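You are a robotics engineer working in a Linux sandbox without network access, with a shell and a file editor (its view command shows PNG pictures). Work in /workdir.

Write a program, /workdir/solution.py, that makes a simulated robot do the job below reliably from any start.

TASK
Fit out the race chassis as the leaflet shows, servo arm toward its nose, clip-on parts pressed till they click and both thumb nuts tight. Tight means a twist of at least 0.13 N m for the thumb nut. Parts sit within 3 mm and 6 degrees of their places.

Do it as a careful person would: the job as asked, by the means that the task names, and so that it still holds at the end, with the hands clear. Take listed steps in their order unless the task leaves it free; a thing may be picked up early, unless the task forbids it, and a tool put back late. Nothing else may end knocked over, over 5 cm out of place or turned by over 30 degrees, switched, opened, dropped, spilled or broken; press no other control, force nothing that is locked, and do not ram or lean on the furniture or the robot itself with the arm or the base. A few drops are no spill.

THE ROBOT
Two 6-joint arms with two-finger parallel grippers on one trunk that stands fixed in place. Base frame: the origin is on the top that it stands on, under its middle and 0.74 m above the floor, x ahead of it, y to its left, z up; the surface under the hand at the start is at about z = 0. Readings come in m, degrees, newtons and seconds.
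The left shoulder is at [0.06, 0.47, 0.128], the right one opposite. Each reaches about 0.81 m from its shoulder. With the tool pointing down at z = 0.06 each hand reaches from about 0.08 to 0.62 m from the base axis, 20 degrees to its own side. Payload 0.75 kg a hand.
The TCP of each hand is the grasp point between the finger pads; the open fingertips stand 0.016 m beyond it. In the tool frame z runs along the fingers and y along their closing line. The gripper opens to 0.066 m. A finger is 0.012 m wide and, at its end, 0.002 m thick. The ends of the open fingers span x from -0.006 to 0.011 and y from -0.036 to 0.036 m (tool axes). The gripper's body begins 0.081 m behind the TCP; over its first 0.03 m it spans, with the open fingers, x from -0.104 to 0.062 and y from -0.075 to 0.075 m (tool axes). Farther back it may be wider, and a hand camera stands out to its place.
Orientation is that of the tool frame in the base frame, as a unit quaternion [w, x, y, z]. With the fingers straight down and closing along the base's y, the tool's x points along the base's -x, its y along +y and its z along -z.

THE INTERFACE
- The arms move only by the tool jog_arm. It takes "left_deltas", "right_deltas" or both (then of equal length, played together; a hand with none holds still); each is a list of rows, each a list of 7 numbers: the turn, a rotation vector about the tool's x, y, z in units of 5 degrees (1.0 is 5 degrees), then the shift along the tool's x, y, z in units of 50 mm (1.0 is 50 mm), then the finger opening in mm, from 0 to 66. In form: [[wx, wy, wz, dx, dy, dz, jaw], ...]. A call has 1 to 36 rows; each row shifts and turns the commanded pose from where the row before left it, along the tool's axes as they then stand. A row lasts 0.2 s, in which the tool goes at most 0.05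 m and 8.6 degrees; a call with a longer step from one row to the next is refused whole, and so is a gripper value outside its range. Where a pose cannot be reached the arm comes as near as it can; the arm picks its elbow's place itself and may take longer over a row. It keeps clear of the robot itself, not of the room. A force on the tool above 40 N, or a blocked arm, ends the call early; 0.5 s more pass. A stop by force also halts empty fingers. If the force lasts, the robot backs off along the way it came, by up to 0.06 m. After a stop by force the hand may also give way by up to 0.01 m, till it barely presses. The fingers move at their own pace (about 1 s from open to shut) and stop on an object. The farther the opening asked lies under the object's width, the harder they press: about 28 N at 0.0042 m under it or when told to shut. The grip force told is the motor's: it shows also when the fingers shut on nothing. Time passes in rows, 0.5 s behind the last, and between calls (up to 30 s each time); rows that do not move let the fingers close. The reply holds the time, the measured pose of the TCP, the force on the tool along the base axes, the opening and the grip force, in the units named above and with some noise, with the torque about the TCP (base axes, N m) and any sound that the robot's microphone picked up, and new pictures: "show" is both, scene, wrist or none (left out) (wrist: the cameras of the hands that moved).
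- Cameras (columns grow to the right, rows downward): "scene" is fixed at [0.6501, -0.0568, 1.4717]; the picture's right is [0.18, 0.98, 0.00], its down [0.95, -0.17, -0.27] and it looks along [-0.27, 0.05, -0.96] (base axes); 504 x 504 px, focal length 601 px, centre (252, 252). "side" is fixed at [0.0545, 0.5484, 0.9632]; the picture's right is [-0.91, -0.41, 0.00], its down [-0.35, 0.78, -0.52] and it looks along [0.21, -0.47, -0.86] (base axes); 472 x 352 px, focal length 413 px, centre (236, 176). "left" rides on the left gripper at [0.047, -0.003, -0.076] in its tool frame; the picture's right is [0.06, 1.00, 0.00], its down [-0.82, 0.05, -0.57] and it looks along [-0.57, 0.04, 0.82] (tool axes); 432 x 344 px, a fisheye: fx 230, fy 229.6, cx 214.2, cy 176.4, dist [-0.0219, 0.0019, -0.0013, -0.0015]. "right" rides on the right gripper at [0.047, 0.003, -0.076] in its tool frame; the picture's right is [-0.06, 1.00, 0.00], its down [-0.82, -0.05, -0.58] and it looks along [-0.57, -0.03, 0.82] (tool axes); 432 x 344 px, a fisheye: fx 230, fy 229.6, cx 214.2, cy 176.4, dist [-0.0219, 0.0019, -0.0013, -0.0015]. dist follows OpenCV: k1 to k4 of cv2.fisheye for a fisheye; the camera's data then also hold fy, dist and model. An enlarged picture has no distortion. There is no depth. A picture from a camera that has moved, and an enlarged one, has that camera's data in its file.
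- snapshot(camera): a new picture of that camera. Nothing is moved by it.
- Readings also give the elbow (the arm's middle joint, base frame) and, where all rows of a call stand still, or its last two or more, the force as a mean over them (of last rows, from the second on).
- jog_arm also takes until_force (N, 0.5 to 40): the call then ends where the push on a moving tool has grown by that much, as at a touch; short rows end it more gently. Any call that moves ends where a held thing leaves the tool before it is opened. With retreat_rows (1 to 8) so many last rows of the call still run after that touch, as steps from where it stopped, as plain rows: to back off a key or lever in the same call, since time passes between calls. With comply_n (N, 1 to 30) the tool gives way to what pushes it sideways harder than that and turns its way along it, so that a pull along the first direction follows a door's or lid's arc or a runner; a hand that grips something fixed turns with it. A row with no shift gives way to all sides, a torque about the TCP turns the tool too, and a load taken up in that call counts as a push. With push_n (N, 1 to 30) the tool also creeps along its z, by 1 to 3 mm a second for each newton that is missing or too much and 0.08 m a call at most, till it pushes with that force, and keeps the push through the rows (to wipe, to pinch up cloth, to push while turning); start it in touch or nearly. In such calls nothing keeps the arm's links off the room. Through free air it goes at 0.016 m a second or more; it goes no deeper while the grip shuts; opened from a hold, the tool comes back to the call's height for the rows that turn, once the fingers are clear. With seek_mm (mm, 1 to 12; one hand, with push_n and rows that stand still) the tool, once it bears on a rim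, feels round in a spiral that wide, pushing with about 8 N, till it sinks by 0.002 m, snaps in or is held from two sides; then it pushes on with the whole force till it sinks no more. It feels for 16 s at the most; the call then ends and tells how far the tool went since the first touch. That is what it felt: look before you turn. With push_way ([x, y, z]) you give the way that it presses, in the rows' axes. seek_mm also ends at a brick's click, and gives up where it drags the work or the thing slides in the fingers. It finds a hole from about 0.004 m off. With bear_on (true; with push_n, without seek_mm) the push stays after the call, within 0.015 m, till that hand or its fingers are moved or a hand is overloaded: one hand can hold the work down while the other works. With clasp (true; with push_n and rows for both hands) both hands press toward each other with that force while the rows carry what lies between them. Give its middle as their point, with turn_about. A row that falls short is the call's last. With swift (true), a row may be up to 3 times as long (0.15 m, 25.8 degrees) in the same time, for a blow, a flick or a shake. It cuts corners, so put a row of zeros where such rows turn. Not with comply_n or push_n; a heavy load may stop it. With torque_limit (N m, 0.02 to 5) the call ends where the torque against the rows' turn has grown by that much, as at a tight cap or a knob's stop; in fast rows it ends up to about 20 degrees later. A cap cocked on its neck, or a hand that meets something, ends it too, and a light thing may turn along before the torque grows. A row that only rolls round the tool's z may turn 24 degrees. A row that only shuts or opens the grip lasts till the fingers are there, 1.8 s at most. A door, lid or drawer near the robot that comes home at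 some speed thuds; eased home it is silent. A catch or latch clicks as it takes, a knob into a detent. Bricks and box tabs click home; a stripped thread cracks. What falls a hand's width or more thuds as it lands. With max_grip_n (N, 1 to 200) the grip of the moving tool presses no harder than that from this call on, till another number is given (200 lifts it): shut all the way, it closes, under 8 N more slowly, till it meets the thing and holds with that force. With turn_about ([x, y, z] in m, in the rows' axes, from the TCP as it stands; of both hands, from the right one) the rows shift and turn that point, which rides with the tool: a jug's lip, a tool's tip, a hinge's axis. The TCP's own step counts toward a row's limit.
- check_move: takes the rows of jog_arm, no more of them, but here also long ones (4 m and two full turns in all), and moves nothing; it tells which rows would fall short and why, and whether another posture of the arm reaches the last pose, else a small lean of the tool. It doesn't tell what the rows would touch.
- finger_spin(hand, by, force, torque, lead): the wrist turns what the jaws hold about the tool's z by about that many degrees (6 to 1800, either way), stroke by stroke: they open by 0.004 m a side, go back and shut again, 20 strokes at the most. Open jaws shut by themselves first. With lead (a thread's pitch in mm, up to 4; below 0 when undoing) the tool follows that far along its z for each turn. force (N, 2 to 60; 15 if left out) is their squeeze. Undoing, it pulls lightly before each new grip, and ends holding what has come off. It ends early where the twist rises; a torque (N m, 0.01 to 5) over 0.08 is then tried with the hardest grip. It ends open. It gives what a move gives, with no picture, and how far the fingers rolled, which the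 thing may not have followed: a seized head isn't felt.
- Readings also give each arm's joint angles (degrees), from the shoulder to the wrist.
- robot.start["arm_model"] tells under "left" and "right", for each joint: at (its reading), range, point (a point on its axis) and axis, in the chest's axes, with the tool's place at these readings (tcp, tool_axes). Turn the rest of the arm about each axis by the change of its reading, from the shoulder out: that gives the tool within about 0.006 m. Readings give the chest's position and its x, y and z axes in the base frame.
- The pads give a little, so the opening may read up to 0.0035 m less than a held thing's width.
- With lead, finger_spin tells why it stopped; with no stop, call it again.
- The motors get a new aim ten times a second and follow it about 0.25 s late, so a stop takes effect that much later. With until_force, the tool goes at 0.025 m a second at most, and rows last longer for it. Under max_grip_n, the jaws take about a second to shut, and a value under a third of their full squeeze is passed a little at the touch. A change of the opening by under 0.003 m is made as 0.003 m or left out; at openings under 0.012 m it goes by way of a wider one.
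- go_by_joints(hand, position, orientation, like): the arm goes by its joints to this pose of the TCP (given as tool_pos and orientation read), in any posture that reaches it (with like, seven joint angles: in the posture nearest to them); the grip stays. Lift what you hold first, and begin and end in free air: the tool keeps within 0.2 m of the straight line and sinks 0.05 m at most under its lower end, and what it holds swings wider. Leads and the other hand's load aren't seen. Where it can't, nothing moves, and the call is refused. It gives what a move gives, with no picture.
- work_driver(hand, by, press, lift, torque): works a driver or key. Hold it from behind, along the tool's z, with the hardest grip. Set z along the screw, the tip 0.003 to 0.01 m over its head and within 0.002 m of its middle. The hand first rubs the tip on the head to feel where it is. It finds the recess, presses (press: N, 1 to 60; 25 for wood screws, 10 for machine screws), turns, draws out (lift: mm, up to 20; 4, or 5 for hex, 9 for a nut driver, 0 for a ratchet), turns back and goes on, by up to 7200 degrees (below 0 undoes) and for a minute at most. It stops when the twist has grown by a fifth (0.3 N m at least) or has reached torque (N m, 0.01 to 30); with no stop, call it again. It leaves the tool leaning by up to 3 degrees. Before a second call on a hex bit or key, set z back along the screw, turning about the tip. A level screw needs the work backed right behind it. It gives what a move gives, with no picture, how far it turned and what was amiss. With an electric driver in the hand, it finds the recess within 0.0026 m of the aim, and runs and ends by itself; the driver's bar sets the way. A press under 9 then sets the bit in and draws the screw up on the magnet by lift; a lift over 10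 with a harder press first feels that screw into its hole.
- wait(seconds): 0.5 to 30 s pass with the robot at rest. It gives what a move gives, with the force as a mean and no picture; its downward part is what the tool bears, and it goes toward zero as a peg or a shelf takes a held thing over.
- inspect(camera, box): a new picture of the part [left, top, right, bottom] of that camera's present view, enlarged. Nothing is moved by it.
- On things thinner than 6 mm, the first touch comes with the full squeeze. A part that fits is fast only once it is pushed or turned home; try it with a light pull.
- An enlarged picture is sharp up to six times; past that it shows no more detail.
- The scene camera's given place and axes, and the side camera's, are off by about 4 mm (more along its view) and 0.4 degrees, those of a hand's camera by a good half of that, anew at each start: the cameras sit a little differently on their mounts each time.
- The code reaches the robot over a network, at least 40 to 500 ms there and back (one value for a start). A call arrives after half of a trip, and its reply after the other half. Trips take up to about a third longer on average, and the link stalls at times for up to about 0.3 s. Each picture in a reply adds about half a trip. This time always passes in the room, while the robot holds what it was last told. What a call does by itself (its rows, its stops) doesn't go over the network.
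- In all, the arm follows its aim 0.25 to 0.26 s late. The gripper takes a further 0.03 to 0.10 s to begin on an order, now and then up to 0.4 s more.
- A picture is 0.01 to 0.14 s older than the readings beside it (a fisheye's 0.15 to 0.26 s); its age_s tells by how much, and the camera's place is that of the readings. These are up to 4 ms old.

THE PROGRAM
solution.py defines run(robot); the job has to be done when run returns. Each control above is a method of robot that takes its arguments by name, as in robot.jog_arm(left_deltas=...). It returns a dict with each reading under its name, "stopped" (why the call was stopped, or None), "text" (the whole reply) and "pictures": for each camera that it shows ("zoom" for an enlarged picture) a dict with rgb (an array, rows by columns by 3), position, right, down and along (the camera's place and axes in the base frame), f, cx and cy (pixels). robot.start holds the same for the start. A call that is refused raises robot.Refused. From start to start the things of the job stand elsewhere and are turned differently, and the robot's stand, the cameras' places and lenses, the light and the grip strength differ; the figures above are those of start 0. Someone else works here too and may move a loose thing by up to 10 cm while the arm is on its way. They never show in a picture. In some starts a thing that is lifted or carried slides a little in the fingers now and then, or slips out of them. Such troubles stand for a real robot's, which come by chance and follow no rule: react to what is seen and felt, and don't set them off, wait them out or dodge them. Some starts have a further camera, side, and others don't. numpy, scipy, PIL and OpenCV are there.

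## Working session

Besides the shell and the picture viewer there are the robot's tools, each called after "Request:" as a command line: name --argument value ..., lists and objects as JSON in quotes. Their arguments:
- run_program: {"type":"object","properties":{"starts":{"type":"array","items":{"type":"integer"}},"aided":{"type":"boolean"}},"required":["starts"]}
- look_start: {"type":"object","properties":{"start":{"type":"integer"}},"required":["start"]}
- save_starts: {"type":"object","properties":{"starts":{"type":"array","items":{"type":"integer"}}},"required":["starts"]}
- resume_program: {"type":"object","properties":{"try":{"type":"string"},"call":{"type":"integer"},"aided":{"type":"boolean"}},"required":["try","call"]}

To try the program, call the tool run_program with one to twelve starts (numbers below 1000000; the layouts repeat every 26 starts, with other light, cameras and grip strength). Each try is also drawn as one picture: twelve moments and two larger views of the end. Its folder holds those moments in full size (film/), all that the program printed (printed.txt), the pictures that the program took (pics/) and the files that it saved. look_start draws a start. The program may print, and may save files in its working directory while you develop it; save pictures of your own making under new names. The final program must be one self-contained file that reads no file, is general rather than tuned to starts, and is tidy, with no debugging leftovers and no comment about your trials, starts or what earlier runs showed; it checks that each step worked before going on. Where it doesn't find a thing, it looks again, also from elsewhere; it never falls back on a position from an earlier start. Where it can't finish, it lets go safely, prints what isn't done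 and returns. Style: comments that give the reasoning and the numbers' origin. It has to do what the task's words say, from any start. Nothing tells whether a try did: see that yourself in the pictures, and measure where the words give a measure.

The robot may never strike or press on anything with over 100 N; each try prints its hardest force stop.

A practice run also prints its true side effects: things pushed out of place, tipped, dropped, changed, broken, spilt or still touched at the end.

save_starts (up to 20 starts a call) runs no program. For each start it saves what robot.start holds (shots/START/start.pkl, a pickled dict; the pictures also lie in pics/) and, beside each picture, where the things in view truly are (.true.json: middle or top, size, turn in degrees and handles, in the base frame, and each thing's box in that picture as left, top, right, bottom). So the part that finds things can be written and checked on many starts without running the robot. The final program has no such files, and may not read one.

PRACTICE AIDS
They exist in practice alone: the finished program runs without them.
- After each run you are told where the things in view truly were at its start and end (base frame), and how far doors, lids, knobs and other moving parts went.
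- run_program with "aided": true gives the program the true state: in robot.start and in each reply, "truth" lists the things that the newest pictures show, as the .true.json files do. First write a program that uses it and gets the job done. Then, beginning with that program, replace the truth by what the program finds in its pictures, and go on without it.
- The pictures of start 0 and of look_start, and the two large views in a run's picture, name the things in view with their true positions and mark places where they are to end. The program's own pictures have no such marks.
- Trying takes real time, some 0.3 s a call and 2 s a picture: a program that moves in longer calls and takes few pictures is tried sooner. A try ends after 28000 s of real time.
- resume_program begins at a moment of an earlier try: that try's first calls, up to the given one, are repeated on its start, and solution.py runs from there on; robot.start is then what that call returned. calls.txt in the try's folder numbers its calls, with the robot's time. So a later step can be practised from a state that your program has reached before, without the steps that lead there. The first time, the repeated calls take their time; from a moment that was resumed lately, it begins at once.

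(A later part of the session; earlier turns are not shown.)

```bash
cd /workdir; cat src/c_models.py src/d_vision.py
```

```text
# ----------------------------------------------------------------------------
# The kit. All sizes were measured in enlarged hand-camera pictures, to about 0.2 mm.
# The chassis frame has its origin on the plate, in the middle of the battery's pocket, with
# y toward the nose and z up. Each part is drawn in these axes as it sits in the leaflet.
# ----------------------------------------------------------------------------

OUTLINE = 'ends sides outline'

# The way the colour (red, green, blue) changes on leaving a face of each kind.
LEAVING = {
    'any': (0, 0, 0), 'metal': (0, 0, 0), 'dark': (1, 1, 1), 'white': (-1, -1, -1),
    'plate': (-1, 0, 0), 'red': (-1, 1, 0), 'green': (3, -4, 1), 'blue': (1, 0, -1),
    'yellow': (0, -1, 1), 'purple': (-1, 2, -1), 'orange': (-1, 0, 1), 'brass': (-1, 0, 1),
}


def pocket(x, y, height, at):
    """A frame of four walls, 3 thick, with a lead-in on the inner top edge."""
    walls = []
    for s in (1, -1):
        def section(middle, half):
            return [(middle + s * (half - inward), z) for inward, z in
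                    [(0, 0), (0, height), (1.35, height), (3, height - 1.1), (3, 0)]]
        walls.append(prism(section(at[1], y / 2), at[0] - x / 2, at[0] + x / 2, 'dark', 0, OUTLINE))
        walls.append(prism(section(at[0], x / 2), at[1] - y / 2 + 3, at[1] + y / 2 - 3, 'dark', 1,
                           'sides outline'))
    return walls


def chassis_pieces():
    half = [(23.5, -142), (47.3, -82.3), (67.85, -18.8), (67.85, 18.9), (53.9, 93.2), (19, 135)]
    pieces = [prism(half + [(-x, y) for x, y in half[::-1]], -2.5, 0, 'plate', edges='high')]
    pieces += pocket(103, 54, 8, (0, 0)) + pocket(31, 41, 6, (-29, 68))
    pieces += pocket(44, 47, 6, (29, 68)) + pocket(47, 27, 12, (0, 112))
    for s in (1, -1):
        stud, peg = (60 * s, 0), (16 * s, -175.8)
        cradle = [(6.8, 0), (12.4, 4.5), (17.3, 10.5), (22.3, 10.5), (22.3, 0)]
        pieces += [
            rod(10.7, 0, 24.6, 'any', stud),
            rod(4.85, 24.6, 38.95, 'any', stud, edges='sides'),
            rod(4.85, 38.95, 39.95, 'any', stud, edges='sides high', tip=2.8),
            rod(5.3, 58.6, 67.8, 'any', peg, edges='sides'),
            rod(5.3, 67.8, 70.1, 'any', peg, edges='sides high', tip=3.3),
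            prism([(-61.85 + s * y, z) for y, z in cradle], -15, 15, 'any', axis=0),
            prism([(s * x, z) for x, z in [(26.5, 0), (26.5, 3.6), (27.85, 11.6), (27.9, 0)]],
                  -77, -46.7, 'any', axis=1),
        ]
        # Wheels, shocks and wishbones only count as being in the way.
        pieces += [
            prism(disc(86, (152, 23), 12), 87 * s, 118 * s, 'any', 0, ''),
            prism(disc(92, (-133, 25), 12), 77 * s, 124 * s, 'any', 0, ''),
            box(66, 34, -4, 26, 'any', (53 * s, 155), edges=''),
            box(60, 34, -4, 28, 'any', (48 * s, -133), edges=''),
            Solid(ring(rect(18, 18, at=(55 * s, 167)), 5), ring(rect(16, 16, at=(29 * s, 167)), 66),
                  'any', edges=''),
            Solid(ring(rect(18, 18, at=(55 * s, -151)), 5), ring(rect(16, 16, at=(29 * s, -151)), 72),
                  'any', edges=''),
        ]
    return pieces + [
        box(47.8, 33.8, 55.6, 58.6, 'dark', (0, -180.7), 0.5),                  # the wing's plate
        box(35.7, 39.8, 0, 47.6, 'dark', (0, -119.8), 1.8),                     # gearbox
        box(33.5, 41.3, 0, 29.5, 'dark', (0, 154.8), 1.7),                      # bulkhead
        prism([(-11, 20), (11, 20), (38, 71), (-38, 71)], -143.8, -139.8, 'dark', 1),
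        prism([(-10, 20), (10, 20), (39, 62.4), (-39, 62.4)], 156.1, 160.1, 'dark', 1),
        rod(51.5, -38, -30.8, 'any', (-95.9, 27), axis=0),                      # spur gear
        box(78, 22, -3, 8, 'any', (0, 186), edges=''),                          # bumper
        box(264, 360, -26, -17, 'any', (0, 10), edges=''),                      # the jig
    ]


def controller_pieces():
    rim = [box(3, 37, 18.6, 21.4, 'metal', (17 * s, 0)) for s in (1, -1)]
    rim += [box(31, 3, 18.6, 21.4, 'metal', (0, 17 * s)) for s in (1, -1)]
    stripes = [mark(rect(28.2, 1.26, at=(0, 3.02 * k)), 18.6, 'dark') for k in range(-4, 5)]
    return [box(37, 40, 0, 7.7, 'dark', rounding=0.3),
            box(37, 40, 7.7, 18.6, 'metal', rounding=0.3)] + rim + stripes


def receiver_pieces():
    sockets = [mark(rect(3.3, 3.35, at=(5 * k, -14)), 16, 'any') for k in (-1.5, -0.5, 0.5, 1.5)]
    return [box(24, 34, 0, 16, 'green', rounding=1.2, edges=OUTLINE)] + sockets


def servo_pieces():
    return [box(40, 20, 0, 36.5, 'dark', rounding=1),
            box(40.2, 20.2, 10.2, 25.4, 'purple', edges='ends'),
            box(54.2, 18, 26.5, 28.8, 'dark', rounding=0.5),
            rod(15, 36.5, 39.2, 'any', (10, 0)),
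            rod(5.9, 39.2, 42.8, 'brass', (10, 0), edges='sides low'),
            rod(5.9, 42.8, 44, 'brass', (10, 0), edges='sides high', tip=4.5),
            mark(rect(18.2, 17.2, at=(-9.1, 0)), 36.5, 'purple')]


def fan_pieces():
    screws = [mark(disc(2.2, (12 * a, 12 * b), 8), 10.9, 'any') for a in (1, -1) for b in (1, -1)]
    return [prism(rect(30, 30, 2), 0, 10.9, 'dark'), mark(disc(27.45), 10.9, 'dark'),
            mark(disc(10), 10.8, 'white')] + screws


def cover_pieces():
    return [box(37.7, 47.7, 0, 20.6, 'blue', rounding=1), mark(rect(32.5, 42.5), 0, 'any', facing=-1)]


def servo_arm_pieces():
    lever = [(5.8, 0), (3.15, 21.85), (0, 24), (-3.15, 21.85), (-5.8, 0)]
    return [rod(16, 0, 12.2, 'red', edges='sides low'), rod(16, 12.2, 13.1, 'red', tip=14),
            prism(lever, 7.2, 11, 'red'), mark(disc(2.7, (0, 19.6), 8), 11, 'any'),
            mark(disc(4.8, sides=12), 13.2, 'metal'), mark(disc(6.4, sides=16), 0, 'dark', facing=-1)]


def motor_pieces():
    def band(low, high, colour, diameter=36, edges='ends sides'):
        return rod(diameter, low, high, colour, (0, 18), 0, edges)
    rings = [band(x - 0.5, x + 0.5, 'any', 36.1, 'ends') for x in (-15.2, -12.1, 12.1, 15.2)]
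    return [band(-26.1, -19.9, 'metal'), band(-19.9, 19.5, 'dark', edges='sides'),
            band(19.5, 26.3, 'orange'), band(-38.3, -30.9, 'brass', 13.6)] + rings


def heat_sink_pieces():
    pieces = []
    for k in range(-4, 5):
        y = k * 41.9 / 8
        if abs(k) == 4:
            pieces.append(box(28, 2.1, 0, 32, 'purple', (0, y)))
        else:
            pieces.append(box(28, 2.1, 7 + math.sqrt(20 ** 2 - y * y), 32, 'purple', (0, y), edges='high'))
    for a, b in itertools.pairwise(np.radians(np.linspace(0, 180, 11))):
        arch = [(r * math.cos(t), 7 + r * math.sin(t)) for r, t in [(18.6, a), (18.6, b), (21, b), (21, a)]]
        pieces.append(prism(arch, -14, 14, 'purple', 0, 'ends outline'))
    return pieces


def battery_pieces():
    terminals = [mark(disc(5, (43.2, 15.7 * s), 12), 24.8, 'any') for s in (1, -1)]
    return [box(96, 47, 0, 24.8, 'red', rounding=1.7, edges=OUTLINE),
            mark(rect(76.4, 39, at=(-0.4, 0)), 24.8, 'white')] + terminals


def brace_pieces():
    holes = [mark(disc(6.4, (60 * s, 0), 12), 3.4, 'any') for s in (1, -1)]
    return [prism(rect(140, 18, 4.7), 0, 3.4, 'dark', edges=OUTLINE),
            box(43.2, 13.5, 2.4, 15.2, 'dark', rounding=1, edges='high sides')] + holes


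def nut_pieces():
    rib = [(8.7, -1.05, 0), (9.42, -0.45, 0), (9.42, 0.45, 0), (8.7, 1.05, 0)]
    ribs = [apply(turn(Z * 22.5 * k), rib)[:, :2] for k in range(16)]
    rim, hole = np.concatenate(ribs), disc(5.45, sides=16)
    return ([rod(17.5, 1.9, 13, 'green', edges=''), rod(14, 0, 1.9, 'green', edges='low sides')]
            + [prism(outline, 1.9, 13, 'green', edges=OUTLINE) for outline in ribs]
            + [mark(rim, 13, 'green'), mark(rim, 1.9, 'any', facing=-1),
               mark(hole, 13, 'dark'), mark(hole, 0, 'dark', facing=-1)])


def wing_pieces():
    front, rear = 13.6, -40.6
    side = [(front, 0), (front, 12.9), (-8.7, 26.9), (rear, 26.7), (rear, 11.3), (-26.5, 0)]
    walls = [([(front, 0), (front, 2.2), (-26.5, 2.2), (-26.5, 0)], 'outline sides'),
             ([(front, 0), (front, 12), (front - 2.6, 12), (front - 2.6, 0)], 'sides'),
             ([(-26.5, 0), (-26.5, 2.2), (rear, 13.5), (rear, 11.3)], 'outline sides'),
             ([(rear, 11.3), (rear, 25), (rear + 2.6, 25), (rear + 2.6, 11.3)], 'sides')]
    pieces = [prism(section, -74, 74, 'yellow', 0, edges) for section, edges in walls]
    for s in (1, -1):
        pieces += [prism(side, 74 * s, 77 * s, 'yellow', 0), prism(side, 43 * s, 46 * s, 'yellow', 0),
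                   mark(disc(6.4, (16 * s, 0), 12), 2.2, 'any')]
    return pieces


def clamp_pieces():
    holes = [mark(disc(5.6, (16 * s, 0), 16), 0, 'dark', facing=-1) for s in (1, -1)]
    return [prism(rect(52, 16, 3), 0, 14, 'blue')] + holes


def finger_pieces(jaw):
    """The fingers in the tool frame: wedges that lean in toward their thin tips at z = 16."""
    pieces = []
    for s in (1, -1):
        def section(z, back, front, inner, outer):
            near, far = s * (jaw / 2 + inner), s * (jaw / 2 + outer)
            return ring([(back, near), (front, near), (front, far), (back, far)], z)
        tip, waist = section(16, -5.5, 4.5, 0, 1.2), section(-20, -19, 11.5, 3.5, 17.3)
        knuckle, root = section(-38, -31, 27, 5, 26), section(-81, -28, 22, 5, 28)
        pieces += [Solid(tip, waist, 'dark', edges='low sides outline'),
                   Solid(waist, knuckle, 'dark', edges=''), Solid(knuckle, root, 'dark', edges='')]
    return pieces
# ----------------------------------------------------------------------------
# Fitting shapes to pictures
# ----------------------------------------------------------------------------

def camera_pose(data):
    """Where the robot tells that a picture's camera is; its x is right and its y down."""
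    axes = np.c_[data['right'], data['down'], data['along']]
    return pose(Rotation.from_matrix(axes).as_matrix(), np.multiply(data['position'], 1000))


class Picture:
    """An enlarged picture, and the pose of its camera in some working frame."""

    def __init__(self, data, frame):
        self.rgb, self.f, self.frame = data['rgb'], data['f'], frame
        self.centre = np.array([data['cx'], data['cy']]) - 0.5
        self.size = self.rgb.shape[1::-1]
        self._slopes, self._nearness = {}, {}

    def project(self, points):
        local = apply(inv(self.frame), points)
        return local[..., :2] / np.maximum(local[..., 2:], 1.0) * self.f + self.centre

    def ray(self, pixel):
        pixel = np.asarray(pixel, float)
        local = np.concatenate([(pixel - self.centre) / self.f, np.ones_like(pixel[..., :1])], -1)
        return unit(local) @ self.frame[:3, :3].T

    def holds(self, pixels, margin=3):
        return ((pixels >= margin) & (pixels < np.subtract(self.size, margin + 1))).all(-1)

    def overhead(self, middle, size, grain):
        """The picture as if its camera looked straight down: size mm round a point, grain mm a pixel."""
        eye, count = self.frame[:3, 3], int(size / grain)
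        centre = count / 2 + (eye - middle)[:2] * (1, -1) / grain
        plan = Picture({'rgb': np.empty((count, count, 3)), 'f': (eye[2] - middle[2]) / grain,
                        'cx': centre[0], 'cy': centre[1]}, shift(*eye) @ turn(X * 180))
        pixels = self.project(eye + 100 * plan.ray(np.stack(np.meshgrid(range(count), range(count)), -1)))
        plan.rgb = sample(self.rgb, np.clip(pixels, 0, np.subtract(self.size, 1)))
        return plan

    def on_level(self, pixels, height):
        """The points at this height that the pixels show."""
        eye, ray = self.frame[:3, 3], self.ray(pixels)
        return eye + ray * (height - eye[2]) / np.minimum(ray[..., 2:], -0.05)

    def slopes(self, blur):
        """Colour slopes to the right and downward, in grey levels for a whole step."""
        if blur not in self._slopes:
            smooth = cv2.GaussianBlur(self.rgb.astype(np.float32), (0, 0), blur)
            gain = math.hypot(blur, 0.8) * math.sqrt(2 * math.pi) / 8
            self._slopes[blur] = [cv2.Sobel(smooth, cv2.CV_32F, dx, 1 - dx, scale=gain)
                                  for dx in (1, 0)]
        return self._slopes[blur]

    def nearness(self, kind, scale):
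        """For 16 ways of leaving a face of this kind: how near each pixel is to such an edge.

        The maps are shrunk by scale, and an edge counts for about three of their pixels.
        """
        if (kind, scale) not in self._nearness:
            small = cv2.resize(self.rgb.astype(np.float32), None, None, 1 / scale, 1 / scale, cv2.INTER_AREA)
            right, down = (cv2.Sobel(small, cv2.CV_32F, dx, 1 - dx, scale=0.25) for dx in (1, 0))
            maps = []
            for a in np.arange(16) * np.pi / 8:
                nx, ny = math.cos(a), math.sin(a)
                rise, skew = right * nx + down * ny, right * ny - down * nx
                size = np.maximum((rise ** 2).mean(2) - 3 * (skew ** 2).mean(2), 0)
                size *= np.where(rise @ LEAVING[kind] < 0, 0.03, 1)
                strength = size / (size + 22 ** 2)
                spread = [cv2.dilate(strength, np.ones((n, n))) * w for n, w in [(1, 1), (3, 0.85), (5, 0.5)]]
                maps.append(np.pad(np.max(spread, 0), 1))
            self._nearness[kind, scale] = np.array(maps)
        return self._nearness[kind, scale]


def sample(image, pixels):
    pixels = pixels.astype(np.float32)
    return cv2.remap(image, pixels[..., 0], pixels[..., 1], cv2.INTER_LINEAR)


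def visible_edges(shape, T, picture, others=(), stride=1):
    """Indices of the edge samples that the picture should show; others: (shape, pose) in the way."""
    eye = apply(inv(T), picture.frame[:3, 3])
    which = np.arange(0, len(shape.point), stride)
    place, _, _, faces = shape.edge_points(eye, which)
    keep = faces & picture.holds(picture.project(apply(T, place)))
    which, place = which[keep], place[keep]
    keep = ~shape.hides(eye, place + unit(eye - place) * 0.3)
    for other, at in others:
        to_other = inv(at) @ T
        keep[keep] = ~other.hides(apply(to_other, eye), apply(to_other, place[keep]), grow=0.6)
    return which[keep]


def project_edges(shape, T, picture, which):
    """Each sample's pixel, its outward normal there, whether it is on an outline, and its rates.

    Rates: pixels across the edge for each degree of turn about the middle and each mm of shift.
    """
    place, across, outline, _ = shape.edge_points(apply(inv(T), picture.frame[:3, 3]), which)
    place, across = apply(T, place), across @ T[:3, :3].T
    pixel = picture.project(place)
    along = unit(picture.project(place + 0.1 * shape.along[which] @ T[:3, :3].T) - pixel)
    normal = along[:, ::-1] * (1, -1)
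    outward = ((picture.project(place + 0.1 * across) - pixel) * normal).sum(1)
    push = across * (np.abs(outward) / 0.1)[:, None]
    rates = np.c_[np.cross(place - apply(T, shape.middle), push) * math.radians(1), push]
    return pixel, normal * np.where(outward < 0, -1, 1)[:, None], outline, rates


class Edges:
    """The edges that a picture shows within reach (pixels) of a shape's edge samples."""

    def __init__(self, shape, T, picture, which, reach, drift=(0, 0)):
        self.pixel, self.normal, self.outline, self.rates = project_edges(shape, T, picture, which)
        self.pixel += drift
        self.share = shape.share[which]

        blur = 0.8 if reach < 7 else 1.4 if reach < 16 else 2.2
        step = blur / 0.8 * 0.75
        offsets = np.arange(-math.ceil(reach / step) - 1, math.ceil(reach / step) + 2) * step
        line = self.pixel[:, None] + offsets[:, None] * self.normal[:, None]
        right, down = (sample(s, line) for s in picture.slopes(blur))
        nx, ny = self.normal[:, 0, None, None], self.normal[:, 1, None, None]
        rise, skew = right * nx + down * ny, right * ny - down * nx
        # Steps that run more than 30 degrees off the edge's own way belong to something else.
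        size = np.sqrt(np.maximum((rise ** 2).mean(2) - 3 * (skew ** 2).mean(2), 0))
        wanted = np.array([LEAVING[c] for c in shape.colour[which]])
        wanted *= (self.outline | shape.is_mark[which])[:, None]
        size *= np.where((rise * wanted[:, None]).sum(2) < 0, 0.25, 1)
        before, size, after = size[:, :-2], size[:, 1:-1], size[:, 2:]
        peak = (size > before) & (size >= after) & picture.holds(line[:, 1:-1], 2)
        bend = np.minimum(before + after - 2 * size, -1e-6)
        self.offset = offsets[1:-1] + np.clip((before - after) / (2 * bend), -1, 1) * step
        # Grain stays under 5 grey levels; from about 30 on a step is surely an edge.
        self.strength = peak * size ** 2 / (size ** 2 + 18 ** 2) * (size > 4)
        self.strength *= np.sqrt(size / np.maximum(size.max(1, keepdims=True), 1))

    def match(self, moved, spread):
        """Each sample's likely offset and its weight, were the samples moved so far."""
        near = self.strength * np.exp(-0.5 * ((self.offset - moved[:, None]) / spread) ** 2)
        total = near.sum(1)
        return (near * self.offset).sum(1) / (total + 1e-9), self.share * total / (total + 0.1)


class Fit:
    """A pose, how well the edges pin it down, and the share of so many samples that found an edge."""

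    def __init__(self, T, information, support, count):
        self.T, self.information, self.support, self.count = T, information, support, count


def fit(shape, T, pictures, reach, doubt, others=(), stride=1, least=2.5):
    """Moves a shape from T onto the edges in the pictures, looking ever less far (reach, pixels).

    doubt: how far off T may be (3 turns, 3 shifts). Views from different postures disagree
    by up to 1.5 mm, so each of several pictures may also drift sideways by itself.
    """
    prior, unknowns = T, 6 + 2 * len(pictures)
    drift_doubt = [(0.5 if len(pictures) > 1 else 1e-3) * p.f / length(apply(T, shape.middle) - p.frame[:3, 3])
                   for p in pictures]
    stiffness = np.diag(np.r_[doubt, np.repeat(drift_doubt, 2)] ** -2.0)
    drifts = np.zeros((len(pictures), 2))
    while True:
        sets = []
        for k, picture in enumerate(pictures):
            which = visible_edges(shape, T, picture, others, stride)
            if len(which):
                edges = Edges(shape, T, picture, which, reach, drifts[k])
                sets.append((edges, np.c_[edges.rates, np.kron(np.eye(len(pictures))[k], edges.normal)]))
        if not sets:
            return Fit(T, np.zeros((6, 6)), 0.0, 0)
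        away, step = np.r_[gap(T, prior, shape.middle), drifts.ravel()], np.zeros(unknowns)
        for spread in np.geomspace(reach / 2, max(reach / 4.5, 0.7), 8):
            information, pull = np.zeros((unknowns, unknowns)), np.zeros(unknowns)
            for edges, rates in sets:
                offset, weight = edges.match(rates @ step, spread)
                # Neighbouring samples err alike, so each counts as if it were 3 spreads off.
                weighted = rates.T * weight * stride / (3 * spread) ** 2
                information += weighted @ rates
                pull += weighted @ offset
            step = np.linalg.solve(information + stiffness, pull - stiffness @ away)
        T = nudge(T, step[:6], apply(T, shape.middle))
        drifts += step[6:].reshape(-1, 2)
        if reach <= least:
            count = sum(edges.share.sum() for edges, _ in sets)
            found = sum(edges.match(rates @ step, 0.8)[1].sum() for edges, rates in sets)
            return Fit(T, information[:6, :6], found / count, count * stride)
        reach = max(least, reach * 0.6)


def search(shape, poses, shifts, pictures, coarse, others=(), stride=2, keep=4):
    """Tries every pose with every shift; returns the best few that differ, with their scores.

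    coarse: the size of a pixel (mm) at which the pictures are compared.
    """
    found = []
    for T in poses:
        total, count = np.zeros(len(shifts)), 1e-9
        for picture in pictures:
            which = visible_edges(shape, T, picture, others, stride)
            if len(which) < 5:
                continue
            pixel, normal, outline, _ = project_edges(shape, T, picture, which)
            middle = apply(T, shape.middle)
            local = apply(inv(picture.frame), middle)
            scale = max(1, round(2 * coarse * picture.f / local[2]) / 2)
            # A shift moves the outline as a whole and makes it grow or shrink.
            grown = local[2] / apply(inv(picture.frame), middle + shifts)[:, 2]
            at = picture.project(middle + shifts) + (pixel - picture.project(middle))[:, None] * grown[:, None]
            at = ((at + 0.5) / scale + 1).astype(int)
            way = np.round(np.arctan2(normal[:, 1], normal[:, 0]) * 8 / np.pi).astype(int) % 16
            kinds = np.where(outline | shape.is_mark[which], shape.colour[which], 'any')
            for kind in set(kinds):
                maps, those = picture.nearness(kind, scale), kinds == kind
                x, y = (np.clip(at[those, :, k], 0, maps.shape[2 - k] - 1) for k in (0, 1))
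                total += shape.share[which[those]] @ maps[way[those, None], y, x]
            count += shape.share[which].sum()
        found.append((total.max() / count, shift(*shifts[total.argmax()]) @ T))
    best = []
    for score, T in sorted(found, key=lambda f: -f[0]):
        if len(best) < keep and all(shape.apart(T, U) > 3 * coarse for _, U in best):
            best.append((score, T))
    return best


def grid(*ranges):
    return np.array(list(itertools.product(*ranges)), float)


def steps(reach, step):
    return np.arange(-math.floor(reach / step), math.floor(reach / step) + 1) * step


def slide(shape, T, picture, point, reach):
    """T, swung about the camera by up to reach pixels, so that its edges best meet the picture's."""
    which = visible_edges(shape, T, picture, stride=3)
    if not len(which):
        return T
    pixel, normal, outline, _ = project_edges(shape, T, picture, which)
    shifts = grid(steps(reach, 3), steps(reach, 3))
    right, down = (sample(s, pixel[:, None] + shifts) for s in picture.slopes(2.2))
    nx, ny = normal[:, 0, None, None], normal[:, 1, None, None]
    rise, skew = right * nx + down * ny, right * ny - down * nx
    size = np.maximum((rise ** 2).mean(2) - 3 * (skew ** 2).mean(2), 0)
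    wanted = np.array([LEAVING[c] for c in shape.colour[which]]) * (outline | shape.is_mark[which])[:, None]
    size *= (rise * wanted[:, None]).sum(2) >= 0
    best = shifts[(shape.share[which] @ (size / (size + 30 ** 2))).argmax()]
    eye = picture.frame[:3, 3]
    a, b = unit(point - eye), picture.ray(picture.project(point) + best)
    return nudge(T, np.r_[unit(np.cross(a, b)) * angle(a, b), 0, 0, 0], eye)
```

```bash
cd /workdir; cat src/e_spotting.py src/g_calibration.py src/h_parts.py
```

```text
# ----------------------------------------------------------------------------
# Spotting parts by their colours
# ----------------------------------------------------------------------------

# Middle hue, its range either way, and least saturation; the boards' wood has hue 30 to 45.
HUES = {'red': (0, 13, 0.5), 'yellow': (55, 10, 0.6), 'green': (140, 35, 0.36),
        'blue': (222, 20, 0.4), 'purple': (278, 28, 0.3)}


def colour_masks(picture, grain):
    """Where the picture (grain mm a pixel) shows each of the kit's colours."""
    def disk(mm):
        return cv2.getStructuringElement(cv2.MORPH_ELLIPSE, (2 * round(mm / grain / 2) + 1,) * 2)

    smooth = cv2.GaussianBlur(picture.rgb.astype(np.float32), (0, 0), 0.8)
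    hue, saturation, value = cv2.split(cv2.cvtColor(smooth, cv2.COLOR_RGB2HSV))
    # Grain gives very dark pixels any hue, so a colour also needs 14 grey levels of chroma.
    masks = {name: (np.abs(wrap(hue - middle)) < reach) & (saturation > least) & (saturation * value > 14)
             for name, (middle, reach, least) in HUES.items()}
    masks = {name: cv2.morphologyEx(np.uint8(mask), cv2.MORPH_CLOSE, disk(4)) for name, mask in masks.items()}
    # What is grey or black stands out by its edges from the ground, which is smooth and wide.
    rough = np.hypot(*picture.slopes(1.2)).max(2) > 16 + 0.06 * value
    rough = cv2.morphologyEx(np.uint8(rough), cv2.MORPH_CLOSE, disk(3))
    count, labels, stats, _ = cv2.connectedComponentsWithStats(1 - rough, connectivity=4)
    bright = np.bincount(labels.ravel(), value.ravel(), count) / np.maximum(stats[:, 4], 1) > 0.5 * np.median(value)
    ground = (stats[:, 4] * grain ** 2 > 500) & bright & (np.arange(count) > 0)
    coloured = cv2.dilate(sum(masks[name] for name in ('red', 'yellow', 'green', 'blue')), disk(4))
    masks['grey'] = np.uint8(~ground[labels] & (coloured == 0))
    return {name: cv2.morphologyEx(mask, cv2.MORPH_OPEN, disk({'grey': 13, 'yellow': 7}.get(name, 2.5)))
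            for name, mask in masks.items()}


class Spot:
    """A patch of one colour: its middle, and the area (mm2) within its outline."""

    def __init__(self, colour, place, area, whole, picture):
        self.colour, self.place, self.area, self.whole, self.picture = colour, place, area, whole, picture


def spots_in(picture, hidden, height):
    """The coloured patches in a picture; hidden marks the pixels that don't count."""
    grain = length(picture.on_level(np.divide(picture.size, 2), height) - picture.frame[:3, 3]) / picture.f
    clear = cv2.erode(np.uint8(~hidden), np.ones((5, 5)), borderValue=0)
    spots = []
    for colour, mask in colour_masks(picture, grain).items():
        for outline in cv2.findContours(mask * ~hidden, cv2.RETR_EXTERNAL, cv2.CHAIN_APPROX_NONE)[0]:
            x, y = outline[:, 0].T
            hull = picture.on_level(cv2.convexHull(outline)[:, 0], height)
            moments = cv2.moments(hull[:, :2].astype(np.float32))
            if moments['m00'] > 60:
                place = np.array([moments['m10'], moments['m01'], height * moments['m00']]) / moments['m00']
                spots.append(Spot(colour, place, moments['m00'], clear[y, x].all(), picture))
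    return spots


def silhouette(picture, things, grow=0):
    """The pixels that these things cover; each is a shape with its pose."""
    mask = np.zeros(picture.size[::-1], np.uint8)
    for shape, T in things:
        for solid in shape.solids:
            corners = apply(T, solid.corners + solid.rounding * np.sign(solid.corners - solid.corners.mean(0)))
            if apply(inv(picture.frame), corners)[:, 2].max() > 10:
                cv2.fillConvexPoly(mask, cv2.convexHull(picture.project(corners).round().astype(np.int32)), 1)
    return cv2.dilate(mask, np.ones((2 * grow + 1,) * 2)) > 0


def colour_share(part, T, picture, hiding):
    """The share of a part's outline that is filled with its colour; of the grey ones, with black."""
    inside = silhouette(picture, [(part.shape, T)]) & ~silhouette(picture, hiding, 4)
    if part.colour == 'grey':
        value = picture.rgb.max(2)
        filled = value < 0.6 * np.percentile(value, 70)
    else:
        filled = colour_masks(picture, length(T[:3, 3] - picture.frame[:3, 3]) / picture.f)[part.colour]
    return filled[inside].sum() / max(inside.sum(), 1)


def changes(before, after):
    """What is new in a fixed camera's picture: how striking each patch is, and its middle pixel."""
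    old, new = (cv2.GaussianBlur(p.rgb.astype(np.float32), (0, 0), 1.2) + 10 for p in (before, after))
    new *= np.median(old / new, axis=(0, 1))
    # The chassis may have shifted by two pixels on its jig, and grain stays under 12 grey levels.
    near = np.ones((5, 5))
    excess = np.clip(np.maximum(new - cv2.dilate(old, near), cv2.erode(old, near) - new).max(2) - 12, 0, 30)
    count, labels = cv2.connectedComponents(cv2.dilate(np.uint8(excess > 0), np.ones((11, 11))))
    patches = [cv2.moments(excess * (labels == k)) for k in range(1, count)]
    return [(m['m00'], np.array([m['m10'], m['m01']]) / m['m00']) for m in patches if m['m00'] > 150]


def lying(part, attitudes, point, step):
    """The poses in which a part, in any of these attitudes and headings, lies under a point."""
    poses = []
    for attitude in attitudes:
        # Upright or overturned, a part repeats itself within a turn.
        span = 360 / part.repeats if abs(attitude[2, 2]) > 0.999 else 360
        count = math.ceil(math.radians(span) * part.shape.radius / step)
        poses += [resting(part, turn(Z * span * k / count) @ attitude, point[:2]) for k in range(count)]
    return poses


def weight_of(seen):
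    """The edges found beyond what chance would give. Parts seldom lie upside down."""
    return seen.count * (seen.support - 0.3) * (1 + 0.2 * min(0.0, seen.T[2, 2]))


def refit(part, T, pictures, others):
    stride = max(1, round(part.shape.radius / 30))
    return fit(part.shape, T, pictures, 18, (10, 10, 10, 5, 5, 5), others, stride)


def lettering(T, pictures):
    """How much redder the battery's label is at its maker's name than diagonally opposite."""
    name = grid(np.arange(-33, 13), np.arange(10, 15), [24.8])
    redness = 0.0
    for picture, sign in itertools.product(pictures, (1, -1)):
        rgb = sample(picture.rgb, picture.project(apply(T, name * (sign, sign, 1)))[None]).mean((0, 1))
        redness += sign * (rgb[0] - rgb[1])
    return redness


def which_way(part, T, pictures, others):
    """A box has the same outline when it is turned round or over; only its marks tell.

    Returns the best fit, and whether another way round fits nearly as well.
    """
    fits = [refit(part, T @ twin, pictures, others) for twin in part.twins]
    if part.name == 'battery':
        # Its terminals are too faint to tell its ends apart.
        fits = [f for f in fits if f.T[2, 2] < 0.5 or lettering(f.T, pictures) > 0] or fits
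    best, *rest = sorted(fits, key=weight_of, reverse=True)
    return best, any(weight_of(f) > 0.88 * weight_of(best) for f in rest)


def recognise(part, pictures, point, reach, others, aloft, stages):
    """Fits of a part that lies within reach of a point, in these stages of its attitudes.

    It lies on the table or a board, or else aloft, at about the point's own height.
    """
    shape, fits = part.shape, []
    coarse, stride = 0.55 + shape.radius / 70, max(2, round(shape.radius / 12))
    shifts = grid(steps(reach, 1.6 * coarse), steps(reach, 1.6 * coarse), steps(12, 3) if aloft else (0, 3, 6))
    for attitudes, step in (part.attitudes + part.tumbled * part.dropped)[stages]:
        poses = lying(part, attitudes, point, step * coarse)
        if aloft:
            poses = [shift(z=point[2] - apply(T, shape.middle)[2]) @ T for T in poses]
        found = search(shape, poses, shifts, pictures, coarse, others, stride)
        fits += [refit(part, T, pictures, others) for _, T in found]
        if max(fits, key=weight_of).support > part.clear + 0.15:
            break
    return fits
# ----------------------------------------------------------------------------
# Calibration: the chassis serves as the target for both hand cameras.
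# ----------------------------------------------------------------------------

CHASSIS_HEIGHT = 28.0
# Heading, slant, distance, and how far to the arm's own side: they move every joint widely.
CALIBRATION_VIEWS = [(-45, 35, 290, 0), (-100, 30, 290, 0), (0, 30, 290, 20), (40, 25, 280, 70),
                     (-60, 50, 330, 0), (-150, 25, 280, 60), (-60, 15, 270, 80), (-20, 35, 380, 50)]


def calibrate(arms, chassis, middle, sightings):
    """Fits the arms' joint offsets, their cameras' mounts and the chassis' pose to all sightings.

    A sighting: (arm, joint readings, the chassis in the camera's frame, the fit's information).
    """
    for _ in range(4):
        # Priors: the task's figures for joints and cameras; the chassis lies level on its jig.
        doubt = np.r_[0.15, 0.15, 99, 999, 999, 0.5,
                      np.tile([1, 1, 1, 2, 2, 4] + [0.3] * 3 + [2.5] * 3, 2)]
        away = np.r_[np.degrees(np.cross(Z, chassis[:3, 2])), 0, 0, chassis[2, 3] - CHASSIS_HEIGHT,
                     np.ravel([(arm.offsets, gap(arm.mount, arm.told_mount)) for arm in arms])]
        normal, pull = np.diag(doubt ** -2), -away / doubt ** 2
        for arm, reading, seen, information in sightings:
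            q = reading + arm.offsets
            tool = arm.place(q)
            point, axes = apply(arm.mount @ seen, middle), tool[:3, :3]
            by_joints = arm.rates(q, point)
            lever = np.cross(np.eye(3), point - arm.mount[:3, 3]).T * math.radians(1)
            by_mount = np.block([[axes, 0 * axes], [axes @ lever, axes]])
            J = np.zeros((6, 30))
            first = 6 + 12 * arms.index(arm)
            J[:, :6], J[:, first:first + 12] = -np.eye(6), np.c_[by_joints, by_mount]
            scatter = (np.linalg.inv(information + 1e-3 * np.eye(6)) + 0.04 ** 2 * by_joints @ by_joints.T
                       + np.diag(np.square([0.1] * 3 + [0.25] * 3)))
            error, weight = gap(tool @ arm.mount @ seen, chassis, middle), np.linalg.inv(scatter)
            # A sighting that disagrees with the rest counts for less.
            weight /= 1 + math.sqrt(error @ weight @ error / 6) / 3
            normal += J.T @ weight @ J
            pull -= J.T @ weight @ error
        step = np.linalg.solve(normal, pull)
        chassis = nudge(chassis, step[:6], apply(chassis, middle))
        for arm, (offsets, mount) in zip(arms, step[6:].reshape(2, 2, 6)):
            arm.offsets = arm.offsets + offsets
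            arm.mount = nudge(arm.mount, mount, arm.mount[:3, 3])
    return chassis
# ----------------------------------------------------------------------------
# The parts, their seats, and the ways to hold them
# ----------------------------------------------------------------------------

# The point between the pads, 3 mm behind the fingertips, about which a grasp leans.
PAD = np.array([0, 0, 13.0])
CUBE_TURNS = sorted((pose(R.round()) for R in Rotation.create_group('O').as_matrix()),
                    key=lambda T: (-T[2, 2], -T[0, 0]))


def grips(headings, width, heights, at=(0, 0), dislike=0.0, frail=False):
    """Places for the pads, best first. At heading 0 the fingers close along the part's y.

    frail: the fingertips have to go right down to the table, and catch a mere point.
    """
    return [(shift(*at, z) @ upright(heading + flip), width, dislike + 0.4 * rank, frail)
            for heading in headings for flip in (0, 180) for rank, z in enumerate(heights)]


def by_faces(height):
    """The pads on top and underside: this gets a part that lies on its side out of a tight spot."""
    return [(shift(z=height / 2) @ upright(heading) @ turn(X * roll), height, 2, False)
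            for heading in (0, 180) for roll in (90, -90)]


def tipped(degrees, ways, repeats):
    """Attitudes tipped in so many ways, less those that a part's symmetry makes alike."""
    return [turn(apply(turn(Z * 360 * k / ways), X) * degrees) for k in range(max(1, ways // repeats))]


class Part:
    """One part of the kit, and what is known of its whereabouts.

    patch: its colour, the area (mm2) that it covers as seen from above, and the colour's share of it.
    seat, turns: its place on the chassis, and how often it fits there in a full turn.
    entry: how far above its seat it is clear of what guides it.
    repeats: how often it looks the same in a full turn, if that differs from turns.
    clear: the share of its edges that must be found for it to count as seen.
    """

    def __init__(self, name, pieces, patch, seat, turns, entry, holds,
                 clips=False, repeats=None, clear=0.5):
        self.name, self.shape, self.entry, self.clips = name, Shape(pieces), entry, clips
        (self.colour, self.area, self.share), self.clear, self.repeats = patch, clear, repeats or turns
        self.seats = [shift(*seat) @ turn(Z * 360 * k / turns) for k in range(turns)]
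        self.T, self.seat, self.last_seen, self.seen_by = None, None, None, set()
        self.dropped, self.silent_tries = False, 0
        # The clips click at 4 to 18 N. A nut's thread takes it 5 mm above its seat.
        # The wing would turn between the pads under more than a touch.
        self.forces = (2, 6, 10, 13, 16) if clips else {'nut': (2,), 'wing': (2, 4)}.get(name, (2, 7))
        self.rest = 5 if name == 'nut' else 0

        # Flat, leaning on a board's edge, and on its side; each with its step for the search.
        self.sides = tipped(90, 4, self.repeats)
        self.attitudes = [([pose()], 2.5), (tipped(20, 8, self.repeats), 4), (self.sides, 4)]
        # After a fall it may lie any way.
        self.tumbled = [(tipped(180, 1, 1), 2.5)] + [(tipped(degrees, 8, self.repeats), 4)
                                                     for degrees in (45, 160, 68, 135, 112)]
        if name == 'nut':
            self.attitudes.insert(2, self.tumbled.pop(1))
        if name == 'motor':
            self.attitudes = self.attitudes[:1]
            self.tumbled = [([turn(Y * degrees), turn(Y * -degrees)], 3) for degrees in (20, 45, 90, 68)]
        # The turns that leave its bounding box nearly as it is, less those that change nothing.
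        size, middle = np.ptp(self.shape.corners, axis=0), shift(*self.shape.middle)
        alike = [turn(X * 90 * k) for k in range(4)] if name == 'motor' else [
            turn(Z * 90 * k) for k in range(4) if k * self.repeats % 4 == 0]
        twins = []
        for T in CUBE_TURNS:
            if (length(np.abs(apply(T, size)) - size) < 5
                    and not any(np.allclose(T, twin @ same) for twin in twins for same in alike)):
                twins.append(T)
        self.twins = [middle @ T @ inv(middle) for T in twins]
        # What is round may spin between the pads.
        self.spins = {'servo arm': steps(16, 8), 'nut': steps(9, 4.5)}.get(name, [0])

        leans = [(*hold, lean) for hold in holds for lean in range(-150, 151, 5)]
        self.grasps = np.array([T @ turn(Y * lean) @ shift(*-PAD) for T, *_, lean in leans])
        self.widths, self.dislikes, self.frail, self.leans = np.array([hold[1:] for hold in leans]).T
        self._fits = {}

    def is_at(self, T):
        """Notes the part's pose. The motor's roll about its axis can't be seen, and counts as none."""
        if self.name == 'motor':
            T = T @ shift(z=18) @ turn(X * math.degrees(math.atan2(-T[2, 1], T[2, 2]))) @ shift(z=-18)
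        self.T = T

    def fits_fingers(self, k):
        """Whether the hand meets the part with its fingertips alone in this grasp."""
        if k not in self._fits:
            points = apply(self.grasps[k], hand_points(self.widths[k] + 2))
            self._fits[k] = self.shape.distance(points).min() > 0.3
        return self._fits[k]


def kit():
    """The parts in the leaflet's order."""
    # On its side the servo arm rests on its lever, which slopes by 12 degrees to a point 3 mm up.
    along_lever = [hold for s in (1, -1) for hold in grips([12 * s], 31.5, [9], (-1.8 * s, 7.6), 2, True)]
    by_ribs = [hold for x in (44.5, -44.5, 75.5, -75.5) for hold in grips([90], 3, [19], (x, -22), abs(x) / 12)]
    nuts = [Part('nut', nut_pieces(), ('green', 300, 0.9), (x, 0, 28.2), 6, 12,
                 grips(range(0, 180, 15), 18.6, [7, 9]) + by_faces(13), repeats=16, clear=0.36)
            for x in (-60, 60)]
    return [
        Part('speed controller', controller_pieces(), ('grey', 2300, 0.3), (29, 68, 0), 2, 6,
             grips([0], 40, [12, 16]) + grips([90], 37, [12, 16])),
        Part('receiver', receiver_pieces(), ('green', 820, 0.8), (-29, 68, 0), 1, 6,
             grips([0], 34, [11.5]) + grips([90], 24, [11.5])),
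        Part('servo', servo_pieces(), ('grey', 1750, 0.7), (0, 112, 0), 1, 12,
             grips([0], 20, [21, 27, 32]) + grips([90], 40, [17], dislike=3)),
        Part('fan', fan_pieces(), ('grey', 1350, 0.9), (29, 68, 18.6), 4, 3,
             grips([0, 90], 30, [8, 9.5]) + grips([0, 90], 30, [6], dislike=2), clips=True),
        Part('cover', cover_pieces(), ('blue', 2100, 0.9), (-29, 68, 0.5), 2, 17,
             grips([0], 47.7, [11, 15]) + grips([90], 37.7, [11, 15]), clips=True),
        Part('servo arm', servo_arm_pieces(), ('red', 380, 0.9), (10, 112, 39.2), 1, 5,
             grips([90, 75, 105], 16, [6.5, 9]) + along_lever + by_faces(13.1), clips=True, clear=0.47),
        Part('motor', motor_pieces(), ('grey', 3000, 0.6), (0, -61.85, 0), 1, 12, grips([0], 36, [17.5, 20])),
        Part('heat sink', heat_sink_pieces(), ('purple', 1500, 0.8), (0, -61.85, 11), 2, 22,
             grips([0], 44, [19, 25]) + grips([90], 28, [25], dislike=3), clips=True),
        Part('battery', battery_pieces(), ('red', 4800, 0.35), (0, 0, 0), 1, 8,
             grips([0], 47, [16, 19, 21.5]) + by_faces(24.8)),
        Part('brace', brace_pieces(), ('grey', 4000, 0.9), (0, 0, 24.8), 2, 15.5,
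             grips([0], 13.5, [9.5, 11.5]) + grips([90], 43.2, [9.5], dislike=3)),
        *nuts,
        Part('wing', wing_pieces(), ('yellow', 8500, 0.5), (0, -175.8, 58.6), 1, 12,
             grips([0], 2.6, [18], (0, -39.3)) + by_ribs),
        Part('clamp', clamp_pieces(), ('blue', 880, 0.8), (0, -175.8, 61.5), 2, 10,
             grips([90], 52, [7, 10]) + grips([0], 16, [8], dislike=3) + by_faces(14), clips=True),
    ]


@functools.cache
def hand_points(jaw):
    """Points on the fingers and on the gripper's body (the task's figures), in the tool frame."""
    points = []
    for finger in finger_pieces(jaw):
        low, high = finger.corners[:4], finger.corners[4:]
        for t in np.linspace(0, 1, 9 if low[0, 2] > 0 else 3):
            corners = low + t * (high - low)
            points += [corners, (corners + np.roll(corners, 1, 0)) / 2]
    points.append([(x, y * (jaw / 2 + 0.6), 16) for x in (-6, 6) for y in (-1, 1)])
    points.append([(x, y, z) for x in (-104, -60, -20, 20, 62) for y in (-75, -38, 0, 38, 75)
                   for z in (-81, -111)])
    points.append([(x, y, -64) for x in (35, 62) for y in (-15, 15)])
    return np.concatenate(points)


def clearance(points, things):
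    """The least distance of points from things: pairs of shape and pose."""
    least = 99.0
    for shape, T in things:
        local = apply(inv(T), points)
        local = local[np.linalg.norm(local - shape.middle, axis=1) < shape.radius + 10]
        if len(local):
            least = min(least, shape.distance(local).min())
    return least
```

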